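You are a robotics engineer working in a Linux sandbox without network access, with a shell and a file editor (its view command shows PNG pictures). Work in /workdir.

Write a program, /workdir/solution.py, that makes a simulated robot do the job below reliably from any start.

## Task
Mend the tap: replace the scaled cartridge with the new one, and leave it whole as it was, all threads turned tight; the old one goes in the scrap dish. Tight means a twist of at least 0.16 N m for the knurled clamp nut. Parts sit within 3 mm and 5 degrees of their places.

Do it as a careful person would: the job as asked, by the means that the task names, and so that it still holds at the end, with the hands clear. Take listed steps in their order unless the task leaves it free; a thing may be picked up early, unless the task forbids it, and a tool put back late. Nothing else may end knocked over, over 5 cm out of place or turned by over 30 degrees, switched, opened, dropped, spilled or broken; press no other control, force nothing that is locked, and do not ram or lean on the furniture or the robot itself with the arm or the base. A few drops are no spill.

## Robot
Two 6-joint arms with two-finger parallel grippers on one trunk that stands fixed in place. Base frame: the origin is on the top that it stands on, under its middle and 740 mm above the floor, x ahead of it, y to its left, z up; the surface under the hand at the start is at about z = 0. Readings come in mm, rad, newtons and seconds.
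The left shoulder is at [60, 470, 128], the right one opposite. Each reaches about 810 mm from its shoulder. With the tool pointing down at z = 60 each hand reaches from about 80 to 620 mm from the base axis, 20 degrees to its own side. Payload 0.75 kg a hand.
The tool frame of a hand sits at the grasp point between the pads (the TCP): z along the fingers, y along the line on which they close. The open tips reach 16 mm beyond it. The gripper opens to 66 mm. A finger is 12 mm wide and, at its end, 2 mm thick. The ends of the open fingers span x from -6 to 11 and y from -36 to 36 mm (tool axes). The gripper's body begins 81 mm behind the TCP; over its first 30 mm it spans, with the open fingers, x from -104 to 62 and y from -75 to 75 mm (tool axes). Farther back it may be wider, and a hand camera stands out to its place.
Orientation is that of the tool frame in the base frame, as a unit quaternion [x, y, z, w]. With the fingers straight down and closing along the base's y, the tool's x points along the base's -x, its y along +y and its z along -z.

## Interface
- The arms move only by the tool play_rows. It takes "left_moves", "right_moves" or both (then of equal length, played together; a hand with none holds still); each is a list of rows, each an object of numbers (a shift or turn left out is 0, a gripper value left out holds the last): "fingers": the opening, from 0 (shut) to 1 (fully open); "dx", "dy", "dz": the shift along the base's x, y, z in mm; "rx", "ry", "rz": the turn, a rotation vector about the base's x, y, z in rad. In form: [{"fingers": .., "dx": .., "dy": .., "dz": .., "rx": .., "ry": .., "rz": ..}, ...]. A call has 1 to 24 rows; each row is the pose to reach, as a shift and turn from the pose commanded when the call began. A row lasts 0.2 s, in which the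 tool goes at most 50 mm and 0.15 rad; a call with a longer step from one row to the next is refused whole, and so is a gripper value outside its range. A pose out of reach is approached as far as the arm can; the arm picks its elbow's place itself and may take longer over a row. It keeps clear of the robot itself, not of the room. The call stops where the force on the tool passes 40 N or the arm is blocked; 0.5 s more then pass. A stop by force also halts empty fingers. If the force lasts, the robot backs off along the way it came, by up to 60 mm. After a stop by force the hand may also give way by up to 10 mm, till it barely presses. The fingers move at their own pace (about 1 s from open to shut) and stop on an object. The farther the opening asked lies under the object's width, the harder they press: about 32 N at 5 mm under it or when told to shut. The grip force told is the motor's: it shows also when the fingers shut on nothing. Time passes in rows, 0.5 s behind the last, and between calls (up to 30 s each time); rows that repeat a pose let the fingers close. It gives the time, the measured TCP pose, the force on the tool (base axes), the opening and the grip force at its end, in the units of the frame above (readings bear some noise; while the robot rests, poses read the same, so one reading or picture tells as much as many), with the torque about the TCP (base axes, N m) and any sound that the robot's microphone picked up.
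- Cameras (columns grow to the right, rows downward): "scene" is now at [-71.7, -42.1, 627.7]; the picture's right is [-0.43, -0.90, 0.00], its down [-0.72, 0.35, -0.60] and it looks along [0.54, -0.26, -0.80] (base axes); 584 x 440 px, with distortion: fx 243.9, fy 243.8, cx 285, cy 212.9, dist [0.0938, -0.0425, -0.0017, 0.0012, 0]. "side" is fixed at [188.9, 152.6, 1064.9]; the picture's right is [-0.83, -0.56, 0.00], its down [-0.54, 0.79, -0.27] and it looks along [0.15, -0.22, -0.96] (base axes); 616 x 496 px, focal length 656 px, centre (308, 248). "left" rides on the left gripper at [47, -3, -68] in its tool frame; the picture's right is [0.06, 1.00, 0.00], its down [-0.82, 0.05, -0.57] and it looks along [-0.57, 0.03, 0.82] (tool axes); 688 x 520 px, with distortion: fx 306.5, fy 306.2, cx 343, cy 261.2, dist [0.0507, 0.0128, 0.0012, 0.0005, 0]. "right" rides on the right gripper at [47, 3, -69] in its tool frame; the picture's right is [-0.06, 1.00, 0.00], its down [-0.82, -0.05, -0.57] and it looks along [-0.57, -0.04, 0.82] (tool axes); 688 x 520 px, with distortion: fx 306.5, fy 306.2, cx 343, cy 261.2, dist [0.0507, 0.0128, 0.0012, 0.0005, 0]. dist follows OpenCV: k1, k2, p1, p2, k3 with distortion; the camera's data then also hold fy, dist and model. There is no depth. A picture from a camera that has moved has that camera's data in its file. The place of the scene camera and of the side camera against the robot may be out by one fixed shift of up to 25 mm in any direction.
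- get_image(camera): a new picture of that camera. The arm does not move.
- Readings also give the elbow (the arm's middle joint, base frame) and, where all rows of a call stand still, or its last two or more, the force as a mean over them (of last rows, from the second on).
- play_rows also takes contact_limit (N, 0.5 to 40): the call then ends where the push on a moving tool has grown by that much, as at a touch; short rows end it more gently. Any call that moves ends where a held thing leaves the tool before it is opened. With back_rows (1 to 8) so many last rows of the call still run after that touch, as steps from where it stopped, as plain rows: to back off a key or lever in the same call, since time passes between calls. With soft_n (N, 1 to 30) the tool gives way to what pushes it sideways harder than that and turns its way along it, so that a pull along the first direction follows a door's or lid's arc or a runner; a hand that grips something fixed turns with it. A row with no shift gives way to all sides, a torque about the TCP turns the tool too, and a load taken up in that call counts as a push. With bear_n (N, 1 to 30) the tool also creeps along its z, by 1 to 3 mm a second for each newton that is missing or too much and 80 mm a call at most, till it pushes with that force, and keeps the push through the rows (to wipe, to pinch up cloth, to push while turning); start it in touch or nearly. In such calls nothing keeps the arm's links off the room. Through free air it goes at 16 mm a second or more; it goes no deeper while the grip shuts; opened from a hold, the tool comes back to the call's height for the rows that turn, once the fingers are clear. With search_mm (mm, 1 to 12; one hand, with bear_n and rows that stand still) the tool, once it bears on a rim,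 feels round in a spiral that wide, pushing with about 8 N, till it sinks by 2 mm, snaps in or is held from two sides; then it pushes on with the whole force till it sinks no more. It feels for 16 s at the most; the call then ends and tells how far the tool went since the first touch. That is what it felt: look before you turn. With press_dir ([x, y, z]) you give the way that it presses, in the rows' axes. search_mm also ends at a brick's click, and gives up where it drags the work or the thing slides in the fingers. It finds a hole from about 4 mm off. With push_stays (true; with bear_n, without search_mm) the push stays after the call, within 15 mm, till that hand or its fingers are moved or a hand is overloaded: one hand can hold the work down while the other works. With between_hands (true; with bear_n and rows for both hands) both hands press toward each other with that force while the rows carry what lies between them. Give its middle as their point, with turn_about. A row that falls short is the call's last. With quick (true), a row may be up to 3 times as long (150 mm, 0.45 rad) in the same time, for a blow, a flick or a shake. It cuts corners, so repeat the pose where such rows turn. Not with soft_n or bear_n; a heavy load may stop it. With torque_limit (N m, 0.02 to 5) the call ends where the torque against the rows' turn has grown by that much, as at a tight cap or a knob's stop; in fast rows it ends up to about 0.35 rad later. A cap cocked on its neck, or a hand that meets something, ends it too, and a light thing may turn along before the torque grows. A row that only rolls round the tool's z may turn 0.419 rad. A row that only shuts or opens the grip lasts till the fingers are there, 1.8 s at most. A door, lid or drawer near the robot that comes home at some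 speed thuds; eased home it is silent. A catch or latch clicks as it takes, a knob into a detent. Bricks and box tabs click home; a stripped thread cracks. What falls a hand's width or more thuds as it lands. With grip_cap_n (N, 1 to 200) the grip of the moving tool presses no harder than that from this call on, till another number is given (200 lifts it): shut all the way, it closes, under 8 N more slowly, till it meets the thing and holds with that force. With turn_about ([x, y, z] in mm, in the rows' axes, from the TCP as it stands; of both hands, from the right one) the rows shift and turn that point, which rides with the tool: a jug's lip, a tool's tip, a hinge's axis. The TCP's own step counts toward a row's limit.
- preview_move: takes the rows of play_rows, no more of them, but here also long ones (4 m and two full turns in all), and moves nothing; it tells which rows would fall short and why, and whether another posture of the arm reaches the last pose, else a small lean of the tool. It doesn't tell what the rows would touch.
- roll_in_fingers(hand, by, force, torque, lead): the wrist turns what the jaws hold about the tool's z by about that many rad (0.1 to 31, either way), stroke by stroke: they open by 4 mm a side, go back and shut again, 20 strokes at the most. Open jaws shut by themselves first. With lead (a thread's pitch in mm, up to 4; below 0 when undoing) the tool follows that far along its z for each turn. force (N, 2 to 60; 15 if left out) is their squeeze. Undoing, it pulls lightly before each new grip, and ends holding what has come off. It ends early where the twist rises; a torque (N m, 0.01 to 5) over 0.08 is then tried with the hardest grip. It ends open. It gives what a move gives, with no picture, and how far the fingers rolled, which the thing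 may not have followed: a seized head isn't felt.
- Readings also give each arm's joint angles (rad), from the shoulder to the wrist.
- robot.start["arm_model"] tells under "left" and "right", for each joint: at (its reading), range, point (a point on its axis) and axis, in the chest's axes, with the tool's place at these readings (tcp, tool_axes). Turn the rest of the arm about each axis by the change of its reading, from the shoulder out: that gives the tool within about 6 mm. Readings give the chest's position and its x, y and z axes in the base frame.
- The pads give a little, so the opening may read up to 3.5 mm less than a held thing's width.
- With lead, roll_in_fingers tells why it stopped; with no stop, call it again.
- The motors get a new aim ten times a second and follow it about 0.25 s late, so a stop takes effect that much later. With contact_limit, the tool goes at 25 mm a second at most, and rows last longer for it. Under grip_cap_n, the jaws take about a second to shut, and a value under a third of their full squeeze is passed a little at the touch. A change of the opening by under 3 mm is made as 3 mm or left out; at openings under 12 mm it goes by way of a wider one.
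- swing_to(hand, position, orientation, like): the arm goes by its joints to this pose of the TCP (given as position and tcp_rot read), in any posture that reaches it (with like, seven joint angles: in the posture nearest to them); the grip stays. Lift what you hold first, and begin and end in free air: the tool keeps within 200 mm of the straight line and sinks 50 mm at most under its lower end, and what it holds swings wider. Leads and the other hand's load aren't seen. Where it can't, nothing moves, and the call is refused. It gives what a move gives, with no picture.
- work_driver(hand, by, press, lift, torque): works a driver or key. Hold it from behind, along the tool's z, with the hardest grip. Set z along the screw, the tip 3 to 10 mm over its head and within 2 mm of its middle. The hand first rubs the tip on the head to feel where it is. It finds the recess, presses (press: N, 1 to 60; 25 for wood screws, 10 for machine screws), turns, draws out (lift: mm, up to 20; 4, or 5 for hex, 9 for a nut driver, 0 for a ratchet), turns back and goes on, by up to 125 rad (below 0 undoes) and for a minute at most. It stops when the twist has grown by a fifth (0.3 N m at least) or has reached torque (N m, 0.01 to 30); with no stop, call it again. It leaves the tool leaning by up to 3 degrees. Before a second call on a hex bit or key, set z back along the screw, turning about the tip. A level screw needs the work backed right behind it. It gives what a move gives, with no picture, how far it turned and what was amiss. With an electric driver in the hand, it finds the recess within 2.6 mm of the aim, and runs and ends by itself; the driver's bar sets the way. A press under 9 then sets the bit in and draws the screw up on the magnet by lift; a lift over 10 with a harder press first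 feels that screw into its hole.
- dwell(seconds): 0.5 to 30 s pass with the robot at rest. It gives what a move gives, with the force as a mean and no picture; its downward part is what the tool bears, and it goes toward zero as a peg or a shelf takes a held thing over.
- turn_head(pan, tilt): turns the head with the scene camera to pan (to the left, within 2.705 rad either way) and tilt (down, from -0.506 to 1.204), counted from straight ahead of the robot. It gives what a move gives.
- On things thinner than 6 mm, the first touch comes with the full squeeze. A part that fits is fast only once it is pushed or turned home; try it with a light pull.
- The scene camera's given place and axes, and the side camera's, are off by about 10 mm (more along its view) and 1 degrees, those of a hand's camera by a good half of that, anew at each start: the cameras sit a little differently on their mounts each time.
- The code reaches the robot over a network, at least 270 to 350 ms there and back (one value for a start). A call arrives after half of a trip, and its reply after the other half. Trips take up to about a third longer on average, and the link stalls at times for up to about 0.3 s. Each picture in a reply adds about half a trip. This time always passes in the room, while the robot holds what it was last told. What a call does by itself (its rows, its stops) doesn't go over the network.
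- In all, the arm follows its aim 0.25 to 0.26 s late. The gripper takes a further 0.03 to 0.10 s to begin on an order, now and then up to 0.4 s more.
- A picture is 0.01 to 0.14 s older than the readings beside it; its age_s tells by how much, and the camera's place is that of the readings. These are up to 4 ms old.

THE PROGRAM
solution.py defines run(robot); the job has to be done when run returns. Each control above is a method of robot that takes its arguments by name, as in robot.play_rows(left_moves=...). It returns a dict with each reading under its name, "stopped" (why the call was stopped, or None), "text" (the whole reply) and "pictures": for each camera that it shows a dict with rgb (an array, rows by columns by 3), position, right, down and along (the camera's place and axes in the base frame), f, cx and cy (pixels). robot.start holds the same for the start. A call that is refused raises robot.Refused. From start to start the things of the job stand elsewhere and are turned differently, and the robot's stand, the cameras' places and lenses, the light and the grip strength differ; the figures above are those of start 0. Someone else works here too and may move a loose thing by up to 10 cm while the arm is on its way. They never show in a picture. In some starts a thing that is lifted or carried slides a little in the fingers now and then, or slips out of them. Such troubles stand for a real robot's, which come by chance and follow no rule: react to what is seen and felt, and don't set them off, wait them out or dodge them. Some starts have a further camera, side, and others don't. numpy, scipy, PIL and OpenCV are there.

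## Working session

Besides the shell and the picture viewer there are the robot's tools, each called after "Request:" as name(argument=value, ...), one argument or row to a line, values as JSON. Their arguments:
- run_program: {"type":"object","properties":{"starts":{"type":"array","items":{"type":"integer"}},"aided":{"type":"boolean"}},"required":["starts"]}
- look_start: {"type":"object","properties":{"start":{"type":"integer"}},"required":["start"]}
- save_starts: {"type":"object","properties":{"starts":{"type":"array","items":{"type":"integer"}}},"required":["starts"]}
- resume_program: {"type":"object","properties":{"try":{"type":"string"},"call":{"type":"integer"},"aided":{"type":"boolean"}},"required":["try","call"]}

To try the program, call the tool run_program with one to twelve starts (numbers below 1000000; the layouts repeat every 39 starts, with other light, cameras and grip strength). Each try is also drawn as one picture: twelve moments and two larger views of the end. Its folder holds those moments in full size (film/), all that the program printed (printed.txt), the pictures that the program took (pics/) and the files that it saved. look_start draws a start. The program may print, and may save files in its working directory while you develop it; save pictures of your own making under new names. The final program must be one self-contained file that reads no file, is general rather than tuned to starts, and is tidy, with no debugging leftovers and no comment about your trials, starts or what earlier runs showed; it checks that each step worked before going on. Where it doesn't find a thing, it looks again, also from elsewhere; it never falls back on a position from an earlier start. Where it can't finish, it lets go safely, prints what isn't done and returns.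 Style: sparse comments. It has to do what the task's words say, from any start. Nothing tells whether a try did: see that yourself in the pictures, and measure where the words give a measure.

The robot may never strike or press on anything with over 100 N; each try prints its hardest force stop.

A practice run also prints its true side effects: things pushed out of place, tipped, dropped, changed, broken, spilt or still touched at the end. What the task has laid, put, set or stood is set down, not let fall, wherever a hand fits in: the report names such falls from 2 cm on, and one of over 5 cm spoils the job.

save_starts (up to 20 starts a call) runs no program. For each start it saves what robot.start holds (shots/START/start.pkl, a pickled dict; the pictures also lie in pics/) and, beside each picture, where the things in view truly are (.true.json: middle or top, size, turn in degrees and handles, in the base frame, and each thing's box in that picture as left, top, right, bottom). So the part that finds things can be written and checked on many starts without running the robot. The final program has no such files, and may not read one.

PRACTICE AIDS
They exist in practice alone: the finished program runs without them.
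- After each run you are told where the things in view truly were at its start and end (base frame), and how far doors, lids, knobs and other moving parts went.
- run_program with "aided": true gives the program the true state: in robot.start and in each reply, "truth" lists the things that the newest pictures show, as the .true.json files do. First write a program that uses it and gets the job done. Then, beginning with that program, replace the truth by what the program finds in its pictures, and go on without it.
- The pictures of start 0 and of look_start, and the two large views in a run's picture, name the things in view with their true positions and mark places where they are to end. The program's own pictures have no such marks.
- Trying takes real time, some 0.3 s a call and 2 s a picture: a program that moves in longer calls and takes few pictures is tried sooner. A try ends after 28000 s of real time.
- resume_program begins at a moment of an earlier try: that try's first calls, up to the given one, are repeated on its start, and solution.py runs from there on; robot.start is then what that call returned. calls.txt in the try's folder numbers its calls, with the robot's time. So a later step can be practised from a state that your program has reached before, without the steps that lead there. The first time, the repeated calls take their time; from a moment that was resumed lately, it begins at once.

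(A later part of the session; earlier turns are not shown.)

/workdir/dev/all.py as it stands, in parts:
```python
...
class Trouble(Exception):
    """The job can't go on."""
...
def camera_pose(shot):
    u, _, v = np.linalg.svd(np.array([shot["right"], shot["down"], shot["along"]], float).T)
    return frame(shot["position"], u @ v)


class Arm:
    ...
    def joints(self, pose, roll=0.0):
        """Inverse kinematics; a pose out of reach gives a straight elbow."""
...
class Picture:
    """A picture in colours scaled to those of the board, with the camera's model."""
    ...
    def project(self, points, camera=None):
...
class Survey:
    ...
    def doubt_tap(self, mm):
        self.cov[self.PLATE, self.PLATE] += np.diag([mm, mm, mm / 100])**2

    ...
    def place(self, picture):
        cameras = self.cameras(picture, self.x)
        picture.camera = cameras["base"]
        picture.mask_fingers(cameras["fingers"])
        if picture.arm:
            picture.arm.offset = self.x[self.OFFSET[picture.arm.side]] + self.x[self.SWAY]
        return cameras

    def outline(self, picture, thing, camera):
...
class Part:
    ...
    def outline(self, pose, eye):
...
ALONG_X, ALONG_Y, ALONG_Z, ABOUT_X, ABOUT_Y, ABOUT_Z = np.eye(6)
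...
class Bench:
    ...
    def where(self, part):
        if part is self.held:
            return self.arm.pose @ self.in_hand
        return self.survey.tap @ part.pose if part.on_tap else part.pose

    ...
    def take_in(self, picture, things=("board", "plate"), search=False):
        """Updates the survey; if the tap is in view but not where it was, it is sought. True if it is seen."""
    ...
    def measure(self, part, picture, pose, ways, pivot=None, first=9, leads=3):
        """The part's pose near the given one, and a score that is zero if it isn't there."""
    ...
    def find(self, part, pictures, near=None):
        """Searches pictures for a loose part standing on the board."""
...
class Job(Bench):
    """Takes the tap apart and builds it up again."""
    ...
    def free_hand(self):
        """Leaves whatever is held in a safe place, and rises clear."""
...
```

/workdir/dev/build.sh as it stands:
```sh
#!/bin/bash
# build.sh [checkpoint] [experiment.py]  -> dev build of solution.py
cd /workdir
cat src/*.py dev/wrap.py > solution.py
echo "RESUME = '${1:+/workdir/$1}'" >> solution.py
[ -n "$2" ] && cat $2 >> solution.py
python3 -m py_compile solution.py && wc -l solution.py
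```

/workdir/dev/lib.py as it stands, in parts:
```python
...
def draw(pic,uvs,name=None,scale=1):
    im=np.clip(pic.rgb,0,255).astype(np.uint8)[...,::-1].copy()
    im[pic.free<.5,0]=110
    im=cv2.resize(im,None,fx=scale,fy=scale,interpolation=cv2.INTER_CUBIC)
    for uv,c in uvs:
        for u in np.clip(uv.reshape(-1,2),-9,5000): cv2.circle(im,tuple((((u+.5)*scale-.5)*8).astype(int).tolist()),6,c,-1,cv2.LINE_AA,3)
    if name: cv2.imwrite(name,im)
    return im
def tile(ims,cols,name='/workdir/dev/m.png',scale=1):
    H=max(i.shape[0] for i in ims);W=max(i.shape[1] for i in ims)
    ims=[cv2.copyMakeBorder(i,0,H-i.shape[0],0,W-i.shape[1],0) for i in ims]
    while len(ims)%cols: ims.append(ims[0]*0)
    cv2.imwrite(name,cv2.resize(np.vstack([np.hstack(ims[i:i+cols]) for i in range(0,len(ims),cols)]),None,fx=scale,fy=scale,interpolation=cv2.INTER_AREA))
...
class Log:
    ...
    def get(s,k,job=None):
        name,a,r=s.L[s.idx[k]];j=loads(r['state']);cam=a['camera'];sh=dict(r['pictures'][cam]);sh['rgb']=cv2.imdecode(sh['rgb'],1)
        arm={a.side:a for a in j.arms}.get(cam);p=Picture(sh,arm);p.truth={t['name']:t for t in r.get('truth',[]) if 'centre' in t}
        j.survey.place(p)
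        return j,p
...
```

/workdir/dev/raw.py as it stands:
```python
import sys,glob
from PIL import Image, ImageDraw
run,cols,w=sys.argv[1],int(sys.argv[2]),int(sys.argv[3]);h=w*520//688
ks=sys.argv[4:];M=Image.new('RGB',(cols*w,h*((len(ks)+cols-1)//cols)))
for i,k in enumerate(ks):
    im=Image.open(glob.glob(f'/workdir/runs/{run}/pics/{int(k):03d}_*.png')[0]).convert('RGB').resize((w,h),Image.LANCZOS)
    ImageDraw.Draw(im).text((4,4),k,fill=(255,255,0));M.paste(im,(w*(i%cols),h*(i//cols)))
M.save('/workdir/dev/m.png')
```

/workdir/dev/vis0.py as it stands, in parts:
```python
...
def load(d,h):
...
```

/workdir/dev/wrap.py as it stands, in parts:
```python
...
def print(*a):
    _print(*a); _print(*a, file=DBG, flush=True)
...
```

```bash
cd /workdir; cat dev/lib.py | head -80; cat dev/wrap.py; for r in 234 235 236; do echo $r; ls runs/039_start$r/pics | grep png | tr '\n' ' ' | cut -c500-1000; echo; done
```

```text
import sys,glob,pickle,json,time
_src=''.join(open(f).read() for f in sorted(glob.glob('/workdir/src/*.py')))
exec(compile(_src,'/workdir/dev/all.py','exec')); open('/workdir/dev/all.py','w').write(_src)
np.set_printoptions(precision=2,suppress=True,linewidth=200)
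class Fake:
    def __init__(s,start): s.start=start
def draw(pic,uvs,name=None,scale=1):
    im=np.clip(pic.rgb,0,255).astype(np.uint8)[...,::-1].copy()
    im[pic.free<.5,0]=110
    im=cv2.resize(im,None,fx=scale,fy=scale,interpolation=cv2.INTER_CUBIC)
    for uv,c in uvs:
        for u in np.clip(uv.reshape(-1,2),-9,5000): cv2.circle(im,tuple((((u+.5)*scale-.5)*8).astype(int).tolist()),6,c,-1,cv2.LINE_AA,3)
    if name: cv2.imwrite(name,im)
    return im
def tile(ims,cols,name='/workdir/dev/m.png',scale=1):
    H=max(i.shape[0] for i in ims);W=max(i.shape[1] for i in ims)
    ims=[cv2.copyMakeBorder(i,0,H-i.shape[0],0,W-i.shape[1],0) for i in ims]
    while len(ims)%cols: ims.append(ims[0]*0)
    cv2.imwrite(name,cv2.resize(np.vstack([np.hstack(ims[i:i+cols]) for i in range(0,len(ims),cols)]),None,fx=scale,fy=scale,interpolation=cv2.INTER_AREA))
def shots_truth(n):
    T={}
    for f in glob.glob(f'/workdir/shots/{n}/pics/*.true.json'):
        d=json.load(open(f)); d=d if isinstance(d,list) else d.get('things',d.get('truth'))
        for t in d:
            if 'centre' in t: T[t['name']]=t
    return T
def tru(*a): pass
def dbg(*a):
    if VERBOSE: print(*[np.round(x,2) if isinstance(x,(float,np.floating)) else x for x in a])
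VERBOSE=False
def truejob(n):
    st=pickle.load(open(f'/workdir/shots/{n}/start.pkl','rb'));T=shots_truth(n)
    j=Job(Fake(st));S=j.survey
    yaw=np.radians(T['chrome shroud']['yaw']+180);S.x[S.PLATE]=*(np.array(T['chrome shroud']['centre'][:2])+20*np.array([np.cos(yaw),np.sin(yaw)])),yaw
    b=T.get('green work board',dict(centre=[335,-40],yaw=-92));S.x[S.BOARD]=*b['centre'][:2],np.radians(b['yaw']+90)
    j.dish.pose=flat(*T['scrap dish']['centre'][:2],yaw,8);j.new.pose=flat(*T['new cartridge']['centre'][:2],yaw,8);j.facing_known=True
    return j
import io
def loads(b):
    class U(pickle.Unpickler):
        def persistent_load(s,x): return None if x in('NONE','REC') else globals().get(x)
    j=U(io.BytesIO(b)).load()
    job=j[0] if isinstance(j,tuple) else j
    for a in job.arms: a.heard=getattr(a,'heard','')
    fresh={p.name:p for p in make_parts()}
    for p in job.parts:
        for k,v in fresh[p.name].__dict__.items():
            if k not in('on_tap','pose'): setattr(p,k,v)
    return j
class Log:
    def __init__(s,run):
        s.start,s.L=pickle.loads(b''.join(open(f,'rb').read() for f in sorted(glob.glob(glob.glob(f'/workdir/runs/{run}*')[0]+'/log.pkl*'))))
        s.idx=[None]+[i for i,l in enumerate(s.L) if l[0]=='get_image']; s.n=len(s.idx)-1
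    def get(s,k,job=None):
        name,a,r=s.L[s.idx[k]];j=loads(r['state']);cam=a['camera'];sh=dict(r['pictures'][cam]);sh['rgb']=cv2.imdecode(sh['rgb'],1)
        arm={a.side:a for a in j.arms}.get(cam);p=Picture(sh,arm);p.truth={t['name']:t for t in r.get('truth',[]) if 'centre' in t}
        j.survey.place(p)
        return j,p
def overlay(j,p,scale=1,parts=True):
    S=j.survey;cams=S.place(p);U=[]
    m,_=S.marks(p,('board','plate'),3,j.standing)
    for t in('board','plate'):
        U.append((p.project(S.outline(p,t,cams[t])[0],cams[t]),(0,0,255)));U.append((m[t][1],(0,255,255)))
    if parts:
        for part,pose in j.standing():
            if not part.edges: continue
            pts=part.outline(pose,p.camera[:3,3])[0];pts=pts[in_sight(pts,p,j.standing(part))]
            if len(pts): U.append((p.project(pts),(255,0,255)))
    return draw(p,U,scale=scale)
def plot(series,W=480,H=380,title='',lines=False):
    im=np.full((H,W,3),255,np.uint8);A=np.vstack([np.c_[x,y] for x,y in series]);lo,hi=A.min(0),A.max(0);hi=hi+1e-9
    px=lambda p:tuple((np.array([35,H-20])+(p-lo)/(hi-lo)*(W-45,-(H-35))).astype(int).tolist())
    for d in(0,1):
        st=10**np.floor(np.log10((hi-lo)[d]/2.5));st*=5 if (hi-lo)[d]/st>12 else 1
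        for v in np.arange(np.ceil(lo[d]/st)*st,hi[d],st):
            a,b=lo.copy(),hi.copy();a[d]=b[d]=v;cv2.line(im,px(a),px(b),(215,215,215) if abs(v)>1e-9 else (90,90,90));p=px(a)
            cv2.putText(im,'%g'%round(v,6),(p[0]-8,H-5) if d==0 else (0,p[1]),0,.38,(0,0,0))
    for (x,y),c in zip(series,[(0,0,255),(255,0,0),(0,160,0),(200,0,200),(0,160,200),(0,0,0)]*5):
        P=[px(p) for p in np.c_[x,y]]
        for p in P: cv2.circle(im,p,1,c,-1)


import pickle as _pk, time as _tm, traceback as _tb, os as _os, io as _io
class _Rec:
    def __init__(s, robot):
        s._r = robot; s.start = robot.start; s.Refused = robot.Refused; s.log = []; s.t = robot.start.get('t', 0); s.npic = 0; s.truth = {}; s.now = {}; s.n0 = 0; s.job = None; s.pics = []
        s._tr(robot.start)
    def _tr(s, r):
        if r.get('truth'): s.now = {t['name']: t for t in r['truth'] if 'centre' in t}
    def __getattr__(s, name):
        def f(**k):
            r = getattr(s._r, name)(**k); s._tr(r); s.t = r.get('t', s.t)
            d = dict(r)
            if r.get('pictures'):
                s.npic += 1
                d['pictures'] = {c: {a: (cv2.imencode('.png', b)[1] if a == 'rgb' else b) for a, b in p.items()} for c, p in r['pictures'].items()}
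                d['state'] = _dumps(s.job)
            s.log.append((name, k, d))
            return r
        return f
def _dumps(o):
    class P(_pk.Pickler):
        def persistent_id(s, x):
            if isinstance(x, _Rec): return 'REC'
            if isinstance(x, Picture): return 'NONE'
            if isinstance(x, type) and globals().get(x.__name__) is x and x.__name__ in ('Job', 'Arm', 'Survey', 'Part'): return x.__name__
    b = _io.BytesIO(); P(b).dump(o); return b.getvalue()
def _loads(b):
    class U(_pk.Unpickler):
        def persistent_load(s, x): return None if x == 'NONE' else globals().get(x)
    return U(_io.BytesIO(b)).load()
_print = print
def print(*a):
    _print(*a); _print(*a, file=DBG, flush=True)
def dbg(*a):
    _print(f'{REC.n0 + len(REC.log):4d} p{REC.npic:<3d}', *[np.round(x, 2) if isinstance(x, (float, np.floating)) else x for x in a], file=DBG, flush=True)
TN = {'tap': 'mixer tap body', 'lever': 'tap lever', 'shroud': 'chrome shroud', 'limiter ring': 'heat limiter ring', 'clamp nut': 'knurled clamp nut', 'old cartridge': 'scaled cartridge'}
def tru(*parts):
    for p in parts:
        t = REC.now.get(TN.get(p.name, p.name))
        if t:
            c = np.array(t['centre'][:2]); a = np.radians(t['yaw'])
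            c = c + {'tap': 32.5, 'lever': 36}.get(p.name, 0) * np.array([np.cos(a), np.sin(a)])
            dbg('      T', p.name, c.round(1), 'z', t['foot_top_z'], 'yaw', t['yaw'], 'tilt', t['tilt'])
_steps = Job.steps
def _wrapped(job):
    REC.job = job
    def mk(i, name, step):
        def f():
            dbg('==', i, name, 't', round(REC.t), 'real', round(_tm.time() - T0))
            open(f'ck{i:02d}_{REC.n0 + len(REC.log)}.pkl', 'wb').write(_dumps((job, REC.n0 + len(REC.log), i, REC.truth)))
            return step()
        return f
    return [(name, mk(i, name, step)) for i, (name, step) in enumerate(_steps(job))][FIRST:LAST]
Job.steps = _wrapped
_run = run
FIRST, LAST = 0, None
def run(robot):
    np.set_printoptions(precision=2, suppress=True, linewidth=200)
    global REC, T0, FIRST, DBG
    DBG = open('dbg.txt', 'w')
    REC = _Rec(robot); T0 = _tm.time()
    if robot.start.get('t', 0) > 0 and RESUME:
        got = _loads(open(RESUME, 'rb').read())
        job, REC.n0, FIRST, REC.truth = (_loads(got[1]), got[2], got[3], {}) if got[0] == 'state' else got
        fresh = {p.name: p for p in make_parts()}
        for p in job.parts:
            for k, v in fresh[p.name].__dict__.items():
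                if k not in ('on_tap', 'pose') and not (k == 'lost' and hasattr(p, k)): setattr(p, k, v)
        for a in job.arms: a.heard = getattr(a, 'heard', ''); a.in_step = getattr(a, 'in_step', True)
        def init(s, robot):
            s.around = None; s.__dict__.update(job.__dict__)
        Job.__init__ = init
    try: _run(REC)
    except Exception: print(_tb.format_exc())
    print('real', round(_tm.time() - T0), 'cpu', round(_tm.process_time()), 'calls', len(REC.log), 'pics', REC.npic, 't', round(REC.t))
    blob = _pk.dumps((robot.start, REC.log))
    for i in range(0, len(blob), 20_000_000): open(f'log.pkl.{i // 20_000_000:02d}', 'wb').write(blob[i:i + 20_000_000])
234
ight.png 144_right.png 146_right.png 155_right.png 166_right.png 174_right.png 188_right.png 190_right.png 197_right.png 199_right.png 208_right.png 210_right.png 213_right.png 222_right.png 224_right.png 234_right.png 236_right.png 239_right.png 249_right.png 251_right.png 262_right.png 265_left.png 269_left.png 272_left.png 274_left.png 305_left.png 307_left.png 311_left.png 315_left.png 318_left.png 320_left.png 346_left.png 364_left.png 370_right.png 373_right.png 376_right.png 378_right.png 

235
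t.png 150_left.png 159_left.png 168_left.png 178_left.png 193_left.png 196_left.png 204_left.png 206_left.png 216_left.png 218_left.png 221_left.png 230_left.png 232_left.png 242_left.png 244_left.png 248_left.png 259_left.png 261_left.png 269_left.png 273_right.png 277_right.png 280_right.png 282_right.png 292_right.png 294_right.png 297_right.png 301_right.png 303_right.png 313_right.png 317_left.png 322_left.png 325_left.png 327_left.png 347_left.png 349_left.png 352_left.png 357_left.png 359_

236
t.png 141_left.png 150_left.png 157_left.png 168_left.png 182_left.png 184_left.png 191_left.png 193_left.png 203_left.png 205_left.png 208_left.png 217_left.png 219_left.png 229_left.png 233_right.png 237_right.png 247_right.png 250_right.png 259_right.png 261_right.png 266_right.png 269_right.png 271_right.png 289_right.png 293_left.png 296_left.png 300_left.png 302_left.png 305_left.png 324_left.png 326_left.png 328_left.png 333_left.png 335_left.png 339_left.png 351_left.png 354_left.png 356_
```

```bash
cd /workdir; cat > dev/x40.py <<'E'
LAST = 6
_persist0 = Job.persist
def _p(job, step):
    for _ in range(2):
        try:
            job.free_hand()
            if step(): return
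        except Mishap as m:
            print("mishap", m); raise Trouble("dev stop")
Job.persist = _p
E
dev/build.sh "" dev/x40.py
```

```text
1855 solution.py
```

Request:
run_program(
  starts=[237,259],
  aided=true,
)

```text
start 237: the program ran to its end; ended at 404 s after 199 calls; force stops 0; side effects: none; picture: runs/040_start237/film.png
truly, at the start (base frame, mm): mixer tap body middle [385.0, 88.0, 62.0], turned -62.0 degrees; new cartridge middle [336.0, -75.0, 45.0], turned -24.0 degrees; chrome shroud middle [400.0, 59.0, 129.0], turned -62.0 degrees; tap lever middle [383.0, 91.0, 179.0], turned -62.0 degrees; scrap dish top [240.0, -179.0, 12.0], turned -94.0 degrees; scrap dish middle [240.0, -179.0, 19.0], turned -94.0 degrees; green work board middle [337.0, 65.0, 4.0], turned -94.0 degrees; leaflet middle [635.0, 50.0, 133.0], turned -90.0 degrees
truly, at the end (base frame, mm): mixer tap body middle [384.0, 88.0, 62.0], turned -62.0 degrees; new cartridge middle [336.0, -75.0, 45.0], turned -24.0 degrees; thrust collar middle [229.0, 301.0, 12.0], turned -60.0 degrees; heat limiter ring middle [266.0, 206.0, 12.0], turned -64.0 degrees; knurled clamp nut middle [346.0, 275.0, 29.0], turned 142.0 degrees; chrome shroud middle [465.0, 250.0, 39.0], turned -63.0 degrees; tap lever middle [207.0, 74.0, 27.0], turned -61.0 degrees; scaled cartridge middle [400.0, 59.0, 135.0], turned -62.0 degrees; scrap dish top [240.0, -179.0, 12.0], turned -94.0 degrees; green work board middle [337.0, 65.0, 4.0], turned -94.0 degrees; blue pyjama top middle [360.0, 542.0, 36.0], its own corners (two of the hem, then the upper outer ends) [[355.0, 621.0, 5.0], [364.0, 549.0, 5.0], [261.0, 492.0, 5.0], [436.0, 596.0, 5.0]], the middle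 of its top edge [338.0, 458.0, 9.0], 20% lying open; washing tub middle [350.0, 545.0, 42.0], turned 180.0 degrees; peg tray middle [340.0, -460.0, 15.0], turned -90.0 degrees; peg middle [225.0, -450.0, 8.0], turned -100.0 degrees; scrap dish middle [240.0, -179.0, 19.0], turned -94.0 degrees
real 628 cpu 28 calls 199 pics 48 t 404

start 259: the program ran to its end; ended at 366 s after 193 calls; force stops 0; side effects: none; picture: runs/040_start259/film.png
truly, at the start (base frame, mm): mixer tap body middle [317.0, 15.0, 62.0], turned -42.0 degrees; new cartridge middle [426.0, -189.0, 45.0], turned -174.0 degrees; chrome shroud middle [341.0, -7.0, 129.0], turned -42.0 degrees; tap lever middle [314.0, 17.0, 179.0], turned -42.0 degrees; scrap dish top [274.0, -221.0, 12.0], turned -90.0 degrees; scrap dish middle [274.0, -221.0, 19.0], turned -90.0 degrees; green work board middle [355.0, 29.0, 4.0], turned -90.0 degrees; leaflet middle [644.0, -20.0, 133.0], turned -90.0 degrees
truly, at the end (base frame, mm): mixer tap body middle [317.0, 14.0, 62.0], turned -42.0 degrees; new cartridge middle [426.0, -189.0, 45.0], turned -174.0 degrees; thrust collar middle [468.0, -77.0, 12.0], turned -25.0 degrees; heat limiter ring middle [456.0, 252.0, 12.0], turned -49.0 degrees; knurled clamp nut middle [229.0, -90.0, 29.0], turned 163.0 degrees; chrome shroud middle [230.0, 177.0, 39.0], turned -41.0 degrees; tap lever middle [368.0, 185.0, 27.0], turned -42.0 degrees; scaled cartridge middle [341.0, -8.0, 135.0], turned -42.0 degrees; scrap dish top [274.0, -221.0, 12.0], turned -90.0 degrees; leaflet middle [644.0, -20.0, 133.0], turned -90.0 degrees; green work board middle [355.0, 29.0, 4.0], turned -90.0 degrees; scrap dish middle [274.0, -221.0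, 19.0], turned -90.0 degrees; blue pyjama top middle [360.0, 492.0, 36.0], its own corners (two of the hem, then the upper outer ends) [[355.0, 571.0, 5.0], [364.0, 499.0, 5.0], [261.0, 442.0, 5.0], [436.0, 546.0, 5.0]], the middle of its top edge [338.0, 408.0, 9.0], 20% lying open; washing tub middle [350.0, 495.0, 42.0], turned 180.0 degrees
real 572 cpu 27 calls 193 pics 48 t 365
```

```bash
cd /workdir; sed -n '/== 5/,$p' runs/040_start237/dbg.txt | cut -c1-200 | head -50; echo; sed -n '/== 1/,/== 2/p' runs/040_start259/dbg.txt | cut -c1-200 | head -50
```

```text
 177 p43  == 5 take off the thrust collar t 362 real 558
 177 p43   plan thrust collar park left [-50.16   4.  ] [229.49 297.85   8.  ]
 179 p44     look 45 45 [403.13  59.7 ] 118.12 [-0.03 -0.25 -0.29  0.05 -0.25  0.1 ]
 179 p44     measure thrust collar outline 0.64 colour 0.83 [ 0.62 -0.93  0.  ] tilt [0. 0.] spin 0.0 at [403.75  58.76 134.  ]
 179 p44        T thrust collar [400.  59.] z [134.0, 142.0] yaw -60.0 tilt 1
 179 p44        settle 0 [0.69 1.82 2.86] [-0.15 -0.11  0.28]
 179 p44        settle 0 [  0.69   1.82 -40.14] [-0.15 -0.11  0.28]
 180 p44        settle 1 [ 0.09  0.1  -2.85] [-0.27 -0.2   0.  ]
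 181 p45     look 43 43 [402.97  59.97] 118.13 [-0.05 -0.2  -0.15  0.08 -0.07  0.12]
 181 p45     measure thrust collar outline 0.56 colour 0.79 [ 0.41 -0.4   0.  ] tilt [0. 0.] spin 0.0 at [404.    58.64 134.  ]
 181 p45        T thrust collar [400.  59.] z [134.0, 142.0] yaw -60.0 tilt 1
 181 p45        settle 0 [ 0.38 -0.08 -4.29] [-0.29 -0.21 -0.  ]
 182 p45        settle 1 [ 0.22 -0.29 -1.35] [-0.25 -0.18 -0.14]
 183 p45     grip 28.4
 184 p45        drive lag 1.88 res -0.28 went 2.12 miss [0.18 0.06] z 157.44 F [-10.9  12.7  -5.3] 28.4 poppop
 185 p45        drive lag 0.49 res 0.16 went 9.39 miss [ 0.26 -0.22] z 166.82 F [-11.3  14.1  -6.2] 28.4 poppop
 186 p45        drive lag 0.0 res 0.55 went 8.9 miss [-0.95 -1.21] z 175.72 F [-13.   14.2  -7. ] 28.4 poppop
 188 p46     look 46 46 [403.06  60.22] 118.16 [-0.09 -0.03  0.01 -0.09  0.05  0.07]
 188 p46     measure thrust collar outline 0.5 colour 0.82 [ 0.46 -0.46 -1.13] tilt [-0.   -0.04] spin 0.0 at [404.72  60.92 181.12]
 188 p46     measure thrust collar outline 0.54 colour 0.88 [-0.78  0.75  1.21] tilt [ 1.74 -2.13] spin 0.0 at [403.93  61.67 182.34]
 188 p46     measure thrust collar outline 0.53 colour 0.88 [-0.8   0.95  1.48] tilt [ 1.85 -2.26] spin 0.0 at [403.91  61.88 182.6 ]
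 188 p46     in hand [ 2.7   0.06 22.31] [-3.95  0.13] width 28.4
 188 p46        T thrust collar [401.  61.] z [182.0, 191.0] yaw -60.0 tilt 1
 190 p47     look 78 79 [403.44  58.91] 118.16 [-0.54  0.32 -0.19 -0.74 -0.26 -0.15]
 190 p47     measure thrust collar outline 0.6 colour 0.96 [-0.47  0.52  1.03] tilt [-0.63  0.99] spin 0.0 at [231.85 293.61  95.55]
 190 p47     measure thrust collar outline 0.61 colour 0.96 [-0.28  0.33  0.41] tilt [ 0.58 -0.45] spin 0.0 at [231.57 293.95  95.96]
 190 p47     measure thrust collar outline 0.61 colour 0.96 [-0.32  0.37  0.47] tilt [ 0.68 -0.57] spin 0.0 at [231.53 293.99  96.02]
 190 p47     in hand [ 3.31  0.04 21.23] [-3.95  0.13] width 28.4
 190 p47        T thrust collar [230. 295.] z [96.0, 105.0] yaw -59.0 tilt 1
 190 p47        settle 0 [ -2.36   4.23 -84.05] [ 0.99  0.63 -0.31]
 191 p47        settle 1 [-0.92 -1.87 -4.92] [0.17 0.26 0.19]
 192 p47        settle 2 [-1.17 -2.06 -0.36] [0.16 0.34 0.21]
 193 p47        drive lag 0.0 res 1.64 went 3.82 miss [ 0.14 -0.08] z 29.45 F [-0.4 -0.1  3.7] 28.4 poppop
 194 p47        drive lag 1.94 res 13.0 went 1.06 miss [-0.44  0.32] z 28.39 F [-1.8  2.1 14.9] 28.1 poppop
 195 p47        drive lag 3.94 res 18.06 went 1.0 miss [-0.5   0.33] z 27.39 F [-3.6  3.8 19.6] 28.4 poppop
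 195 p47     down at [231.15 299.59   5.98]
 199 p48     look 78 79 [403.39  58.8 ] 118.18 [ 0.03  0.45 -0.24 -0.28 -0.3  -0.28]
 199 p48     measure thrust collar outline 0.8 colour 1.0 [-1.05  0.35  0.  ] tilt [0. 0.] spin 0.0 at [230.1  299.93   8.  ]
 199 p48        T thrust collar [229. 301.] z [8.0, 16.0] yaw -60.0 tilt 0
real 628 cpu 28 calls 199 pics 48 t 404

  39 p17  == 1 take off the lever t 88 real 99
  39 p17   plan lever park left [-44.6   8. ] [396.61 161.45   8.  ]
  41 p18     look 16 16 [340.25  -7.76] 138.06 [-0.33 -0.71 -0.72 -0.17 -0.59  0.08]
  41 p18     measure lever outline 0.54 colour 1.0 [-0.72  0.35  0.  ] tilt [0. 0.] spin -0.34 at [339.53  -7.42 160.  ]
  41 p18        T lever [340.8  -7.1] z [160.0, 198.0] yaw -42.0 tilt 0
  41 p18        settle 0 [-1.01  2.4   5.19] [-0.59  0.03  0.15]
  41 p18        settle 0 [ -1.01   2.4  -23.61] [-0.59  0.03  0.15]
  42 p18        settle 1 [ 0.31 -0.21 -1.52] [-0.3  -0.18  0.26]
  43 p19     look 16 16 [340.04  -7.36] 137.99 [-0.24 -0.25 -0.25 -0.17 -0.21  0.09]
  43 p19     measure lever outline 0.56 colour 1.0 [ 0.41 -0.58  0.  ] tilt [0. 0.] spin -0.09 at [339.73  -7.59 160.  ]
  43 p19        T lever [340.8  -7.1] z [160.0, 198.0] yaw -42.0 tilt 0
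  43 p19        settle 0 [ 0.6  -0.48 -2.64] [-0.36 -0.22  0.26]
  44 p19     grip 46.5
  45 p19        drive lag 4.0 res -4.37 went 0.0 miss [0. 0.] z 183.64 F [-5.4  7.8  0.2] 46.5 
  46 p19        drive lag 10.99 res 4.59 went 0.01 miss [ 0.18 -0.18] z 183.65 F [-10.6  19.5 -11.9] 46.5 
  47 p19        drive lag 17.86 res 3.51 went 0.12 miss [ 0.15 -0.12] z 183.77 F [-9.  14.  -9.5] 46.5 
  48 p19        drive lag 18.08 res 5.51 went 6.78 miss [-1.    1.28] z 190.55 F [-0.3  1.4 -8. ] 46.5 pop
  49 p19        drive lag 18.15 res 4.09 went 3.43 miss [-1.51  1.31] z 193.99 F [ 1.5 -4.5 -5.1] 46.5 pop
  50 p19        drive lag 14.07 res 4.72 went 7.58 miss [-1.25  0.06] z 201.57 F [-1.5  2.  -7.5] 46.5 pop
  52 p20     look 15 15 [339.86  -7.37] 138.11 [-0.24 -0.5  -0.48 -0.07 -0.37  0.09]
  52 p20     measure lever outline 0.57 colour 1.0 [-0.17  0.35  0.36] tilt [-0.8   0.68] spin 0.03 at [340.98  -6.7  183.18]
  52 p20     measure lever outline 0.59 colour 1.0 [ 0.41 -0.51 -0.51] tilt [-1.7   1.56] spin -0.18 at [341.39  -7.21 182.68]
  52 p20     measure lever outline 0.58 colour 1.0 [ 0.4  -0.38 -0.47] tilt [-1.6   1.46] spin -0.1 at [341.37  -7.09 182.72]
  52 p20     in hand [ 3.99  0.13 22.94] [-7.54 -0.04] width 46.5
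  52 p20        T lever [342.2  -6.6] z [180.0, 221.0] yaw -41.0 tilt 2
  54 p21     look 23 24 [340.27  -8.52] 138.03 [ 0.34  0.79  0.91 -0.19  0.54 -0.3 ]
  54 p21     measure lever outline 0.45 colour 1.0 [-0.34  0.38  0.58] tilt [0.09 0.25] spin 1.93 at [396.86 161.93  91.98]
  54 p21     measure lever outline 0.51 colour 1.0 [ 0.91 -1.02 -1.08] tilt [-1.94  2.18] spin 0.0 at [397.77 160.92  90.9 ]
  54 p21     measure lever outline 0.51 colour 1.0 [0. 0. 0.] tilt [-1.94  2.18] spin 0.0 at [397.77 160.92  90.9 ]
  54 p21     in hand [ 3.21  0.07 23.55] [-4.75 -0.04] width 46.5
  54 p21        T lever [397.  162.3] z [86.0, 130.0] yaw -39.0 tilt 3
  54 p21        settle 0 [ -1.16   0.53 -79.4 ] [ 2.22  1.9  -2.21]
  55 p21        settle 1 [ 0.69 -0.06 -2.52] [-0.31 -0.02 -0.04]
  56 p21        drive lag 0.9 res 0.8 went 2.1 miss [-0.45  0.71] z 35.66 F [0.6 0.  2.9] 46.5 pop
  57 p21        drive lag 0.97 res 1.06 went 2.94 miss [ 0.37 -0.37] z 32.73 F [ 0.2 -1.   3.2] 46.5 pop
  58 p21        drive lag 3.1 res 3.71 went 0.87 miss [-0.05  0.01] z 31.85 F [ 1.1 -1.4  6. ] 46.5 pop
  58 p21     down at [395.98 161.49   8.12]
  62 p22     look 21 21 [340.01  -8.32] 138.01 [ 0.65  0.92  0.93 -0.05  0.56 -0.33]
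  62 p22     measure lever outline 0.54 colour 1.0 [-0.49 -0.52  0.  ] tilt [0. 0.] spin 0.21 at [395.49 160.97   8.  ]
  62 p22        T lever [394.8 160.9] z [8.0, 46.0] yaw -42.0 tilt 0
  62 p22  == 2 take off the shroud t 133 real 174
```

```bash
cd /workdir/dev; cat > t40.py <<'E'
from lib import *
import lib
def saved(j,k,width,run):
    f=glob.glob(f'/workdir/runs/{run}/pics/{k:03d}_*.png')[0];sh=json.load(open(f[:-3]+'json'));sh['rgb']=cv2.imread(f)[...,::-1].copy()
    arm={a.side:a for a in j.arms}[f.split('_')[-1][:-4]]
    arm.reading=arm.joints(camera_pose(sh)@np.linalg.inv(arm.given_mount));arm.width=width;j.arm=arm
    p=Picture(sh,arm);j.survey.place(p);return p
if __name__=='__main__':
    G=Log('040_start237');lib.VERBOSE=True
    ims=[]
    j,p=G.get(46);j.take_in(p)
    def show(j,p):
        pose,sc=j.measure(j.collar,p,j.where(j.collar),[6*ALONG_X,6*ALONG_Y,8*ALONG_Z],first=13)
        print('in tool',(np.linalg.inv(j.arm.pose)@pose)[:3,3],'tips',j.arm.tips)
        ims.append(draw(p,[(p.project(j.collar.outline(pose,p.camera[:3,3])[0]),(255,0,255))],scale=3)[300:1100,650:1350])
    show(j,p)
    j,p=G.get(46);p=saved(j,237,28.4,'039_start237');j.survey.doubt_tap(2);j.take_in(p);show(j,p)
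    j,p=G.get(45);j.take_in(p);show(j,p)
    j,p=G.get(45);p=saved(j,224,47.8,'039_start237');j.survey.doubt_tap(2);j.take_in(p);show(j,p)
    tile(ims,4,scale=.7)
E
python3 t40.py; sed -n 186,201p ../runs/039_start237/calls.txt | tr '\n' ';'
```

```text
   look 46 46 [403.06  60.22] 118.16 [-0.09 -0.03  0.01 -0.09  0.05  0.07]
   measure thrust collar outline 0.5 colour 0.82 [ 0.37 -0.4  -1.03] tilt [-0.   -0.04] spin 0.0 at [404.63  60.98 181.23]
in tool [ 2.8   0.02 22.2 ] tips [403.87  61.82 187.36]
   look 43 46 [402.97  60.3 ] 118.06 [-0.07  0.21  0.14 -0.04  0.03  0.07]
   measure thrust collar outline 0.46 colour 0.34 [-0.22  0.59  4.47] tilt [-0.65  0.82] spin 0.0 at [405.98  59.09 182.93]
in tool [ 3.47  0.22 16.63] tips [405.76  59.01 183.56]
   look 43 43 [402.97  59.97] 118.13 [-0.05 -0.2  -0.15  0.08 -0.07  0.12]
   measure thrust collar outline 0.56 colour 0.79 [ 0.28 -0.15  0.69] tilt [0. 0.] spin 0.0 at [403.87  58.89 134.69]
in tool [ 3.95  0.3  23.44] tips [403.62  58.72 142.14]
   look 43 43 [402.82  60.54] 118.14 [ 0.08 -0.17 -0.09  0.07  0.01  0.02]
   measure thrust collar outline 0.57 colour 0.7 [ 0.83 -1.51 -1.53] tilt [0. 0.] spin 0.0 at [404.27  58.09 132.47]
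in tool [ 2.15 -0.66 23.62] tips [403.57  59.96 139.98]
186 382.0 s get_image;187 384.6 s play_rows;188 386.2 s play_rows;189 386.6 s get_image;190 388.6 s play_rows;191 390.2 s play_rows;192 392.3 s play_rows;193 394.0 s play_rows;194 395.4 s play_rows;195 396.9 s play_rows;196 398.5 s play_rows;197 400.0 s play_rows;198 401.5 s play_rows;199 403.1 s play_rows;200 405.4 s play_rows;201 405.8 s get_image;
```

View /workdir/dev/m.png

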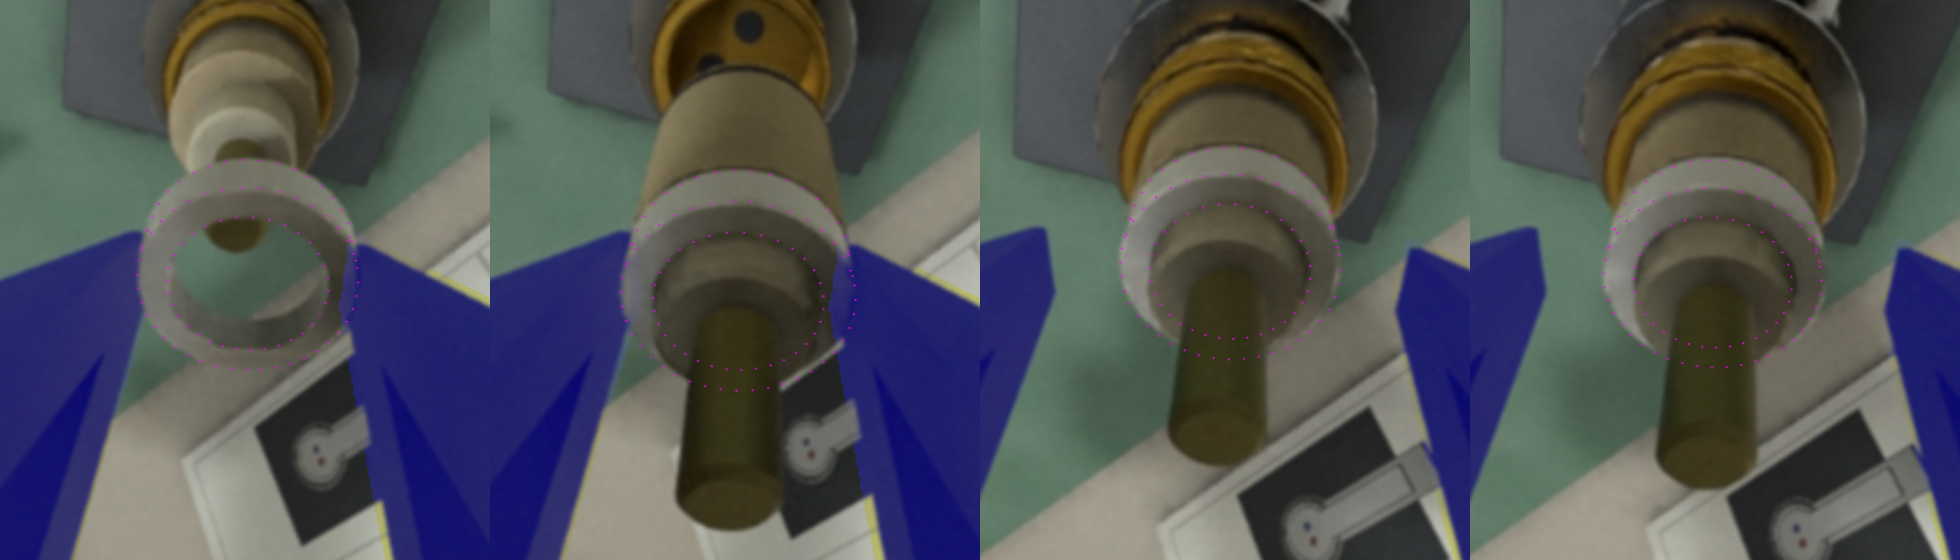

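```bash
cd /workdir; cat > dev/t41.py <<'E'
import glob,re
for name in ('take off the thrust collar','take off the limiter ring','put the old cartridge','take off the lever'):
    print(name);out=[]
    for f in sorted(glob.glob('runs/0[2-4]*/dbg.txt')):
        t=open(f).read();i=t.find(name)
        if i<0: continue
        s=t[i:];j=s.find('in hand');
        if j<0 or '==' in s[:j]: continue
        h=re.findall(r'-?\d+\.\d*',s[j:j+60])[:3];s=s[:j]
        lags=[float(x) for x in re.findall(r'drive lag (\S+)',s)];res=[float(x) for x in re.findall(r' res (\S+)',s)]
        st=re.findall(r'settle \d \[([^\]]*)\]',s)
        if not lags: continue
        out.append(f"{f[5:17]} z{float(h[2]):.1f} m{float(st[-1].split()[2]):.1f} L{max(lags):.0f} r{max(res):.0f}")
    print(' | '.join(out).replace('_start',':').replace('/d',' ').replace('/',' '))
E
python3 dev/t41.py
```

```text
take off the thrust collar
023:39  z22.0 m0.4 L4 r5 | 023:42  z20.7 m-0.4 L5 r2 | 023:67  z21.0 m0.3 L1 r1 | 025:44  z20.8 m0.8 L0 r-0 | 025:59  z22.2 m-1.0 L0 r0 | 025:78  z20.7 m1.2 L2 r4 | 027:103 z21.2 m0.0 L4 r1 | 027:111 z21.6 m-0.6 L0 r-0 | 027:112 z21.5 m-0.6 L0 r1 | 027:47  z19.7 m-0.9 L5 r5 | 027:62  z16.9 m-0.7 L5 r5 | 029:111 z21.0 m-0.6 L4 r1 | 030:122 z20.1 m0.7 L0 r-0 | 030:127 z17.8 m-0.2 L3 r4 | 030:137 z22.3 m-1.0 L4 r-0 | 030:145 z22.0 m-1.4 L5 r1 | 030:150 z21.7 m-0.9 L0 r1 | 030:151 z20.8 m-0.2 L4 r1 | 033:159 z20.9 m0.2 L6 r1 | 033:189 z20.4 m0.6 L3 r0 | 033:43  z21.4 m-0.8 L1 r1 | 033:46  z19.9 m0.7 L0 r-1 | 033:48  z20.2 m-0.3 L1 r4 | 033:50  z20.3 m-1.1 L3 r4 | 033:51  z20.4 m-0.8 L3 r5 | 033:52  z20.9 m-0.2 L5 r5 | 036:200 z19.9 m1.2 L1 r0 | 036:228 z22.6 m-0.8 L0 r0 | 040:237 z22.3 m-1.4 L2 r1 | 040:259 z21.6 m-1.3 L0 r1
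take off the limiter ring
023:39  z20.1 m-0.4 L1 r4 | 023:42  z20.9 m0.4 L1 r2 | 023:67  z23.2 m-1.5 L0 r1 | 025:44  z20.6 m-0.9 L4 r-0 | 025:59  z22.1 m-1.1 L0 r1 | 025:78  z18.2 m-0.8 L1 r-0 | 027:103 z21.8 m-1.1 L0 r0 | 027:111 z20.4 m0.3 L0 r0 | 027:112 z19.8 m-0.8 L3 r4 | 027:47  z17.1 m0.8 L7 r4 | 027:62  z18.5 m-0.1 L5 r3 | 029:111 z22.0 m-1.0 L4 r1 | 030:122 z19.6 m-5.5 L4 r1 | 030:127 z18.0 m1.1 L2 r4 | 030:137 z20.5 m0.1 L0 r1 | 030:145 z16.2 m0.7 L5 r1 | 030:150 z20.4 m-0.3 L0 r1 | 030:151 z20.2 m-0.4 L2 r5 | 033:159 z19.7 m-1.0 L3 r1 | 033:189 z19.7 m-0.2 L0 r1 | 033:43  z19.4 m0.1 L6 r4 | 033:46  z21.8 m-1.3 L0 r-1 | 033:48  z21.5 m-0.9 L1 r4 | 033:50  z17.5 m-0.4 L6 r1 | 033:51  z20.2 m-0.7 L3 r6 | 033:52  z20.3 m0.2 L0 r-1 | 036:200 z19.9 m1.1 L0 r1 | 036:228 z19.9 m0.3 L7 r2 | 040:237 z18.8 m0.8 L0 r1 | 040:259 z21.4 m-0.5 L0 r1
put the old cartridge
022:2  z42.9 m-2.5 L18 r8 | 023:39  z41.3 m-1.1 L24 r18 | 023:67  z38.2 m-0.4 L40 r16 | 025:44  z39.7 m3.0 L17 r6 | 025:59  z42.6 m-2.0 L13 r13 | 025:78  z40.7 m-1.5 L5 r11 | 027:103 z42.9 m-2.1 L23 r11 | 027:111 z40.6 m-0.8 L29 r17 | 027:112 z41.3 m-0.3 L12 r14 | 027:47  z41.2 m-2.3 L35 r24 | 027:62  z42.0 m-1.6 L6 r10 | 029:111 z42.3 m-1.7 Linf r23 | 030:122 z43.4 m-1.9 L15 r12 | 030:127 z39.2 m1.5 L14 r15 | 030:137 z40.2 m-1.0 L27 r20 | 030:145 z42.9 m-2.2 L11 r7 | 030:150 z44.4 m-2.6 L26 r13 | 030:151 z43.8 m-2.5 L15 r17 | 033:159 z41.3 m-1.6 L34 r19 | 033:189 z43.3 m-2.3 L13 r11 | 033:43  z42.8 m-2.8 L23 r19 | 033:46  z42.5 m-1.4 L12 r6 | 033:48  z40.4 m0.7 L17 r18 | 033:50  z39.7 m-0.4 L27 r19 | 033:51  z39.6 m-1.2 L41 r14 | 033:52  z38.9 m1.6 L10 r8 | 036:200 z38.0 m2.6 L19 r14 | 036:228 z39.6 m0.9 L14 r10
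take off the lever
023:39  z21.2 m-1.2 L32 r16 | 023:42  z20.3 m-0.7 L25 r10 | 023:67  z19.6 m1.6 L32 r11 | 025:44  z24.7 m-2.8 L38 r18 | 025:59  z23.5 m-0.5 L40 r16 | 025:78  z20.6 m-1.5 L25 r14 | 027:103 z22.1 m-2.0 L25 r14 | 027:111 z21.7 m-2.1 L25 r8 | 027:112 z19.4 m-1.8 L4 r15 | 027:47  z22.3 m-2.6 L18 r10 | 027:62  z20.6 m-1.0 L18 r8 | 029:111 z19.6 m-0.7 L18 r9 | 030:127 z23.5 m-1.1 L10 r16 | 030:137 z19.4 m1.2 L18 r8 | 030:145 z22.3 m-0.6 L25 r8 | 030:150 z22.8 m-2.6 L10 r7 | 030:151 z20.8 m-1.5 L4 r9 | 033:159 z20.6 m-0.9 L18 r6 | 033:189 z22.0 m-2.5 L18 r8 | 033:43  z22.7 m-2.6 L13 r6 | 033:46  z21.9 m-1.9 L18 r9 | 033:48  z21.2 m-1.5 L13 r7 | 033:50  z21.2 m-1.8 L18 r10 | 033:51  z21.4 m-1.3 L9 r15 | 033:52  z19.6 m-0.1 L18 r6 | 036:200 z29.2 m-1.2 L34 r19 | 036:228 z20.0 m-0.5 L12 r7 | 040:237 z21.4 m-1.9 L25 r14 | 040:259 z22.9 m-2.6 L18 r6
```

```bash
cd /workdir; for r in 025_start78 027_start62 033_start52; do sed -n '/put the old cartridge/,/in hand/p' runs/$r/dbg.txt | grep -E 'drive|grip' | cut -c1-150; echo; done; sed -n '/take off the thrust collar/,/down at/p' runs/027_start62/dbg.txt | cut -c1-170 | tail -32
```

```text
 204 p50     grip 28.3 32.9
 205 p50        drive lag 2.09 res 8.07 went 1.91 miss [0.35 0.58] z 140.35 F [ -2.4  -3.9 -11. ] 28.3 poppop
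 206 p50        drive lag 4.19 res 11.12 went 5.91 miss [0.25 0.49] z 146.26 F [ -4.2  -5.6 -14.6] 28.3 poppop
 207 p50        drive lag 3.67 res 4.22 went 4.01 miss [-0.06  0.06] z 150.27 F [ 0.   2.  -5.8] 28.3 poppop
 208 p50        drive lag 5.08 res 8.01 went 2.1 miss [-0.3 -0.2] z 152.37 F [ -2.3  -4.  -11. ] 28.3 poppop
 209 p50        drive lag 3.59 res 2.99 went 4.98 miss [-1.04 -1.89] z 157.35 F [ 0.6  2.5 -4.4] 28.3 poppop

 201 p50     grip 28.4 32.9
 202 p50        drive lag 2.6 res 9.97 went 1.4 miss [0.41 0.67] z 140.83 F [ -3.9  -3.9 -13.1] 28.4 poppop
 203 p50        drive lag 6.12 res 8.62 went 4.48 miss [0.31 0.48] z 145.31 F [ -0.5  -0.4 -10.7] 28.4 poppop
 204 p50        drive lag 4.38 res 6.79 went 5.24 miss [0.31 0.02] z 150.55 F [-2.4 -2.9 -9.6] 28.4 poppop
 205 p50        drive lag 4.78 res 8.36 went 3.1 miss [ 0.06 -0.04] z 153.65 F [ -1.   -1.4 -10.7] 28.4 poppop
 206 p50        drive lag 3.36 res 4.48 went 4.91 miss [-0.53 -0.92] z 158.57 F [ 1.3  1.4 -6. ] 28.4 poppop

 214 p50     grip 28.5 32.8
 215 p50        drive lag 3.6 res 7.61 went 0.4 miss [0.2  0.43] z 138.12 F [ -1.   -2.8 -10.5] 28.5 
 216 p50        drive lag 7.79 res 5.08 went 2.82 miss [0.64 0.31] z 140.94 F [ -9.6 -16.3 -11. ] 28.5 
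 217 p50        drive lag 9.83 res 0.28 went 1.45 miss [0.27 0.16] z 142.39 F [-1.3 -1.3 -2.7] 28.5 
 218 p50        drive lag 9.51 res 4.38 went 7.32 miss [-0.3  -0.78] z 149.71 F [ -8.1 -14.7 -10. ] 28.5 
 219 p50        drive lag 5.25 res -0.44 went 7.76 miss [-1.33 -2.47] z 157.47 F [-2.4 -3.  -2.4] 28.5 

 170 p44        settle 0 [-0.81  3.97 -1.54] [-0.03 -0.13 -0.37]
 171 p44        settle 1 [-0.29 -0.13 -0.95] [-0.58  0.54  0.02]
 171 p44        settle 0 [ -0.29  -0.13 -43.95] [-0.58  0.54  0.02]
 172 p44        settle 1 [ 0.94 -0.8  -5.59] [-0.19 -0.18  0.18]
 173 p44        settle 2 [ 0.79 -0.99 -2.39] [-0.27 -0.12  0.18]
 174 p45     look 51 51 [346.59 -81.17] 92.52 [-0.23 -0.53 -0.26 -0.27  0.16 -0.04]
 174 p45     measure thrust collar outline 0.63 colour 0.83 [0.29 0.   0.  ] tilt [0. 0.] spin 0.0 at [347.14 -79.89 134.  ]
 174 p45        settle 0 [ 0.78 -0.87 -4.16] [-0.27 -0.1   0.2 ]
 175 p45        settle 1 [ 0.03 -0.06 -1.94] [0.02 0.1  0.05]
 176 p45        settle 2 [-0.04 -0.02 -0.67] [0.15 0.02 0.  ]
 177 p45     grip 28.0 21.8
 178 p45        drive lag 2.47 res 1.93 went 1.53 miss [-0.14 -0.13] z 152.27 F [ 7.1  9.  -1.3] 28.0 poppop
 179 p45        drive lag 4.96 res 3.44 went 5.51 miss [0.78 0.63] z 157.79 F [ 0.3  1.  -5.2] 28.0 poppop
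 180 p45        drive lag 3.83 res 4.77 went 4.63 miss [0.27 0.04] z 162.42 F [ 0.  -0.7 -6.9] 28.0 poppop
 181 p45        drive lag 3.81 res 3.49 went 3.51 miss [ 0.11 -0.22] z 165.93 F [-0.7 -1.1 -5.8] 28.0 poppop
 183 p46     look 57 57 [346.66 -81.05] 92.54 [-0.22 -0.23 -0.16 -0.33  0.02 -0.09]
 183 p46     measure thrust collar outline 0.55 colour 1.0 [ 0.15  0.03 -0.17] tilt [-0.29 -0.27] spin 0.0 at [346.94 -79.79 182.31]
 183 p46     measure thrust collar outline 0.57 colour 1.0 [-0.22  0.03 -0.69] tilt [1.13 1.66] spin 0.0 at [346.72 -79.76 181.62]
 183 p46     measure thrust collar outline 0.58 colour 1.0 [-0.36 -0.48  0.69] tilt [1.31 1.91] spin 0.0 at [346.58 -80.27 182.99]
 183 p46     in hand [ 2.86 -0.1  16.93] [ 0.19 -0.1 ] width 28.0
 185 p47     look 64 64 [348.03 -80.32] 92.58 [ 0.04  0.38  0.55  0.    0.3  -0.13]
 185 p47     measure thrust collar outline 0.53 colour 1.0 [-0.11  0.16 -0.63] tilt [-0.18 -0.27] spin 0.0 at [ 223.79 -243.14   92.75]
 185 p47     measure thrust collar outline 0.54 colour 1.0 [-0.25 -0.42  0.48] tilt [1.46 1.95] spin 0.0 at [ 223.54 -243.56   93.23]
 185 p47     measure thrust collar outline 0.54 colour 1.0 [-0.25 -0.33  0.37] tilt [1.43 1.91] spin 0.0 at [ 223.55 -243.47   93.11]
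 185 p47     in hand [ 2.8   0.08 17.55] [ 0.19 -0.1 ] width 28.0
 185 p47        settle 0 [ -1.29  -1.78 -81.25] [-0.27  0.18  0.01]
 186 p47        settle 1 [-0.3  -1.95 -4.13] [-0.12  0.11  0.13]
 187 p47        settle 2 [-0.69 -2.21 -0.79] [-0.13  0.13  0.15]
 188 p47        drive lag 0.0 res 2.32 went 3.55 miss [0.33 0.35] z 26.3 F [0.7 0.8 4.5] 28.0 poppop
 189 p47        drive lag 0.93 res 9.56 went 2.07 miss [0.52 0.51] z 24.23 F [ 0.3  0.2 11.6] 28.0 poppop
 190 p47        drive lag 3.85 res 20.29 went 0.08 miss [0.55 0.55] z 24.15 F [-2.1 -4.7 21.4] 28.0 poppop
 190 p47     down at [ 222.64 -243.25    6.6 ]
```

```bash
cd /workdir; ls runs/039_start259/pics | grep png | tr '\n' ' ' | cut -c200-600; sed -n 38,56p runs/039_start259/calls.txt | tr '\n' ';'; cat runs/039_start259/printed.txt; python3 dev/raw.py 039_start259 3 600 052 054 066
```

```text
ft.png 036_left.png 039_left.png 041_left.png 045_left.png 047_left.png 050_left.png 053_left.png 055_left.png 066_left.png 073_left.png 077_left.png 080_left.png 084_left.png 088_right.png 090_right.png 094_right.png 098_left.png 100_left.png 103_left.png 105_left.png 108_left.png 111_left.png 
38 88.6 s play_rows;39 88.9 s get_image;40 101.4 s play_rows;41 101.7 s get_image;42 103.7 s play_rows;43 104.0 s get_image;44 105.8 s play_rows;45 107.5 s play_rows;46 108.9 s play_rows;47 110.3 s play_rows;48 111.7 s play_rows;49 113.1 s play_rows;50 114.4 s play_rows;51 115.8 s play_rows;52 116.1 s get_image;53 120.2 s play_rows;54 122.0 s play_rows;55 123.2 s play_rows;56 125.4 s play_rows;Trying again: the left arm stopped: stopped in row 11 (left hand): the held thing left the tool; the commanded pose is now the measured one
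Stopped: the lever was not found
Not done: take off the lever; take off the shroud; take off the limiter ring; take off the clamp nut; take off the thrust collar; put the old cartridge in the scrap dish; fit the new cartridge; fit the thrust collar; fit the clamp nut; fit the limiter ring; fit the shroud; fit the leverTraceback (most recent call last):
  File "/workdir/dev/raw.py", line 6, in <module>
    im=Image.open(glob.glob(f'/workdir/runs/{run}/pics/{int(k):03d}_*.png')[0]).convert('RGB').resize((w,h),Image.LANCZOS)
                  ~~~~~~~~~~~~~~~~~~~~~~~~~~~~~~~~~~~~~~~~~~~~~~~~~~~~~~~~~^^^
IndexError: list index out of range
```

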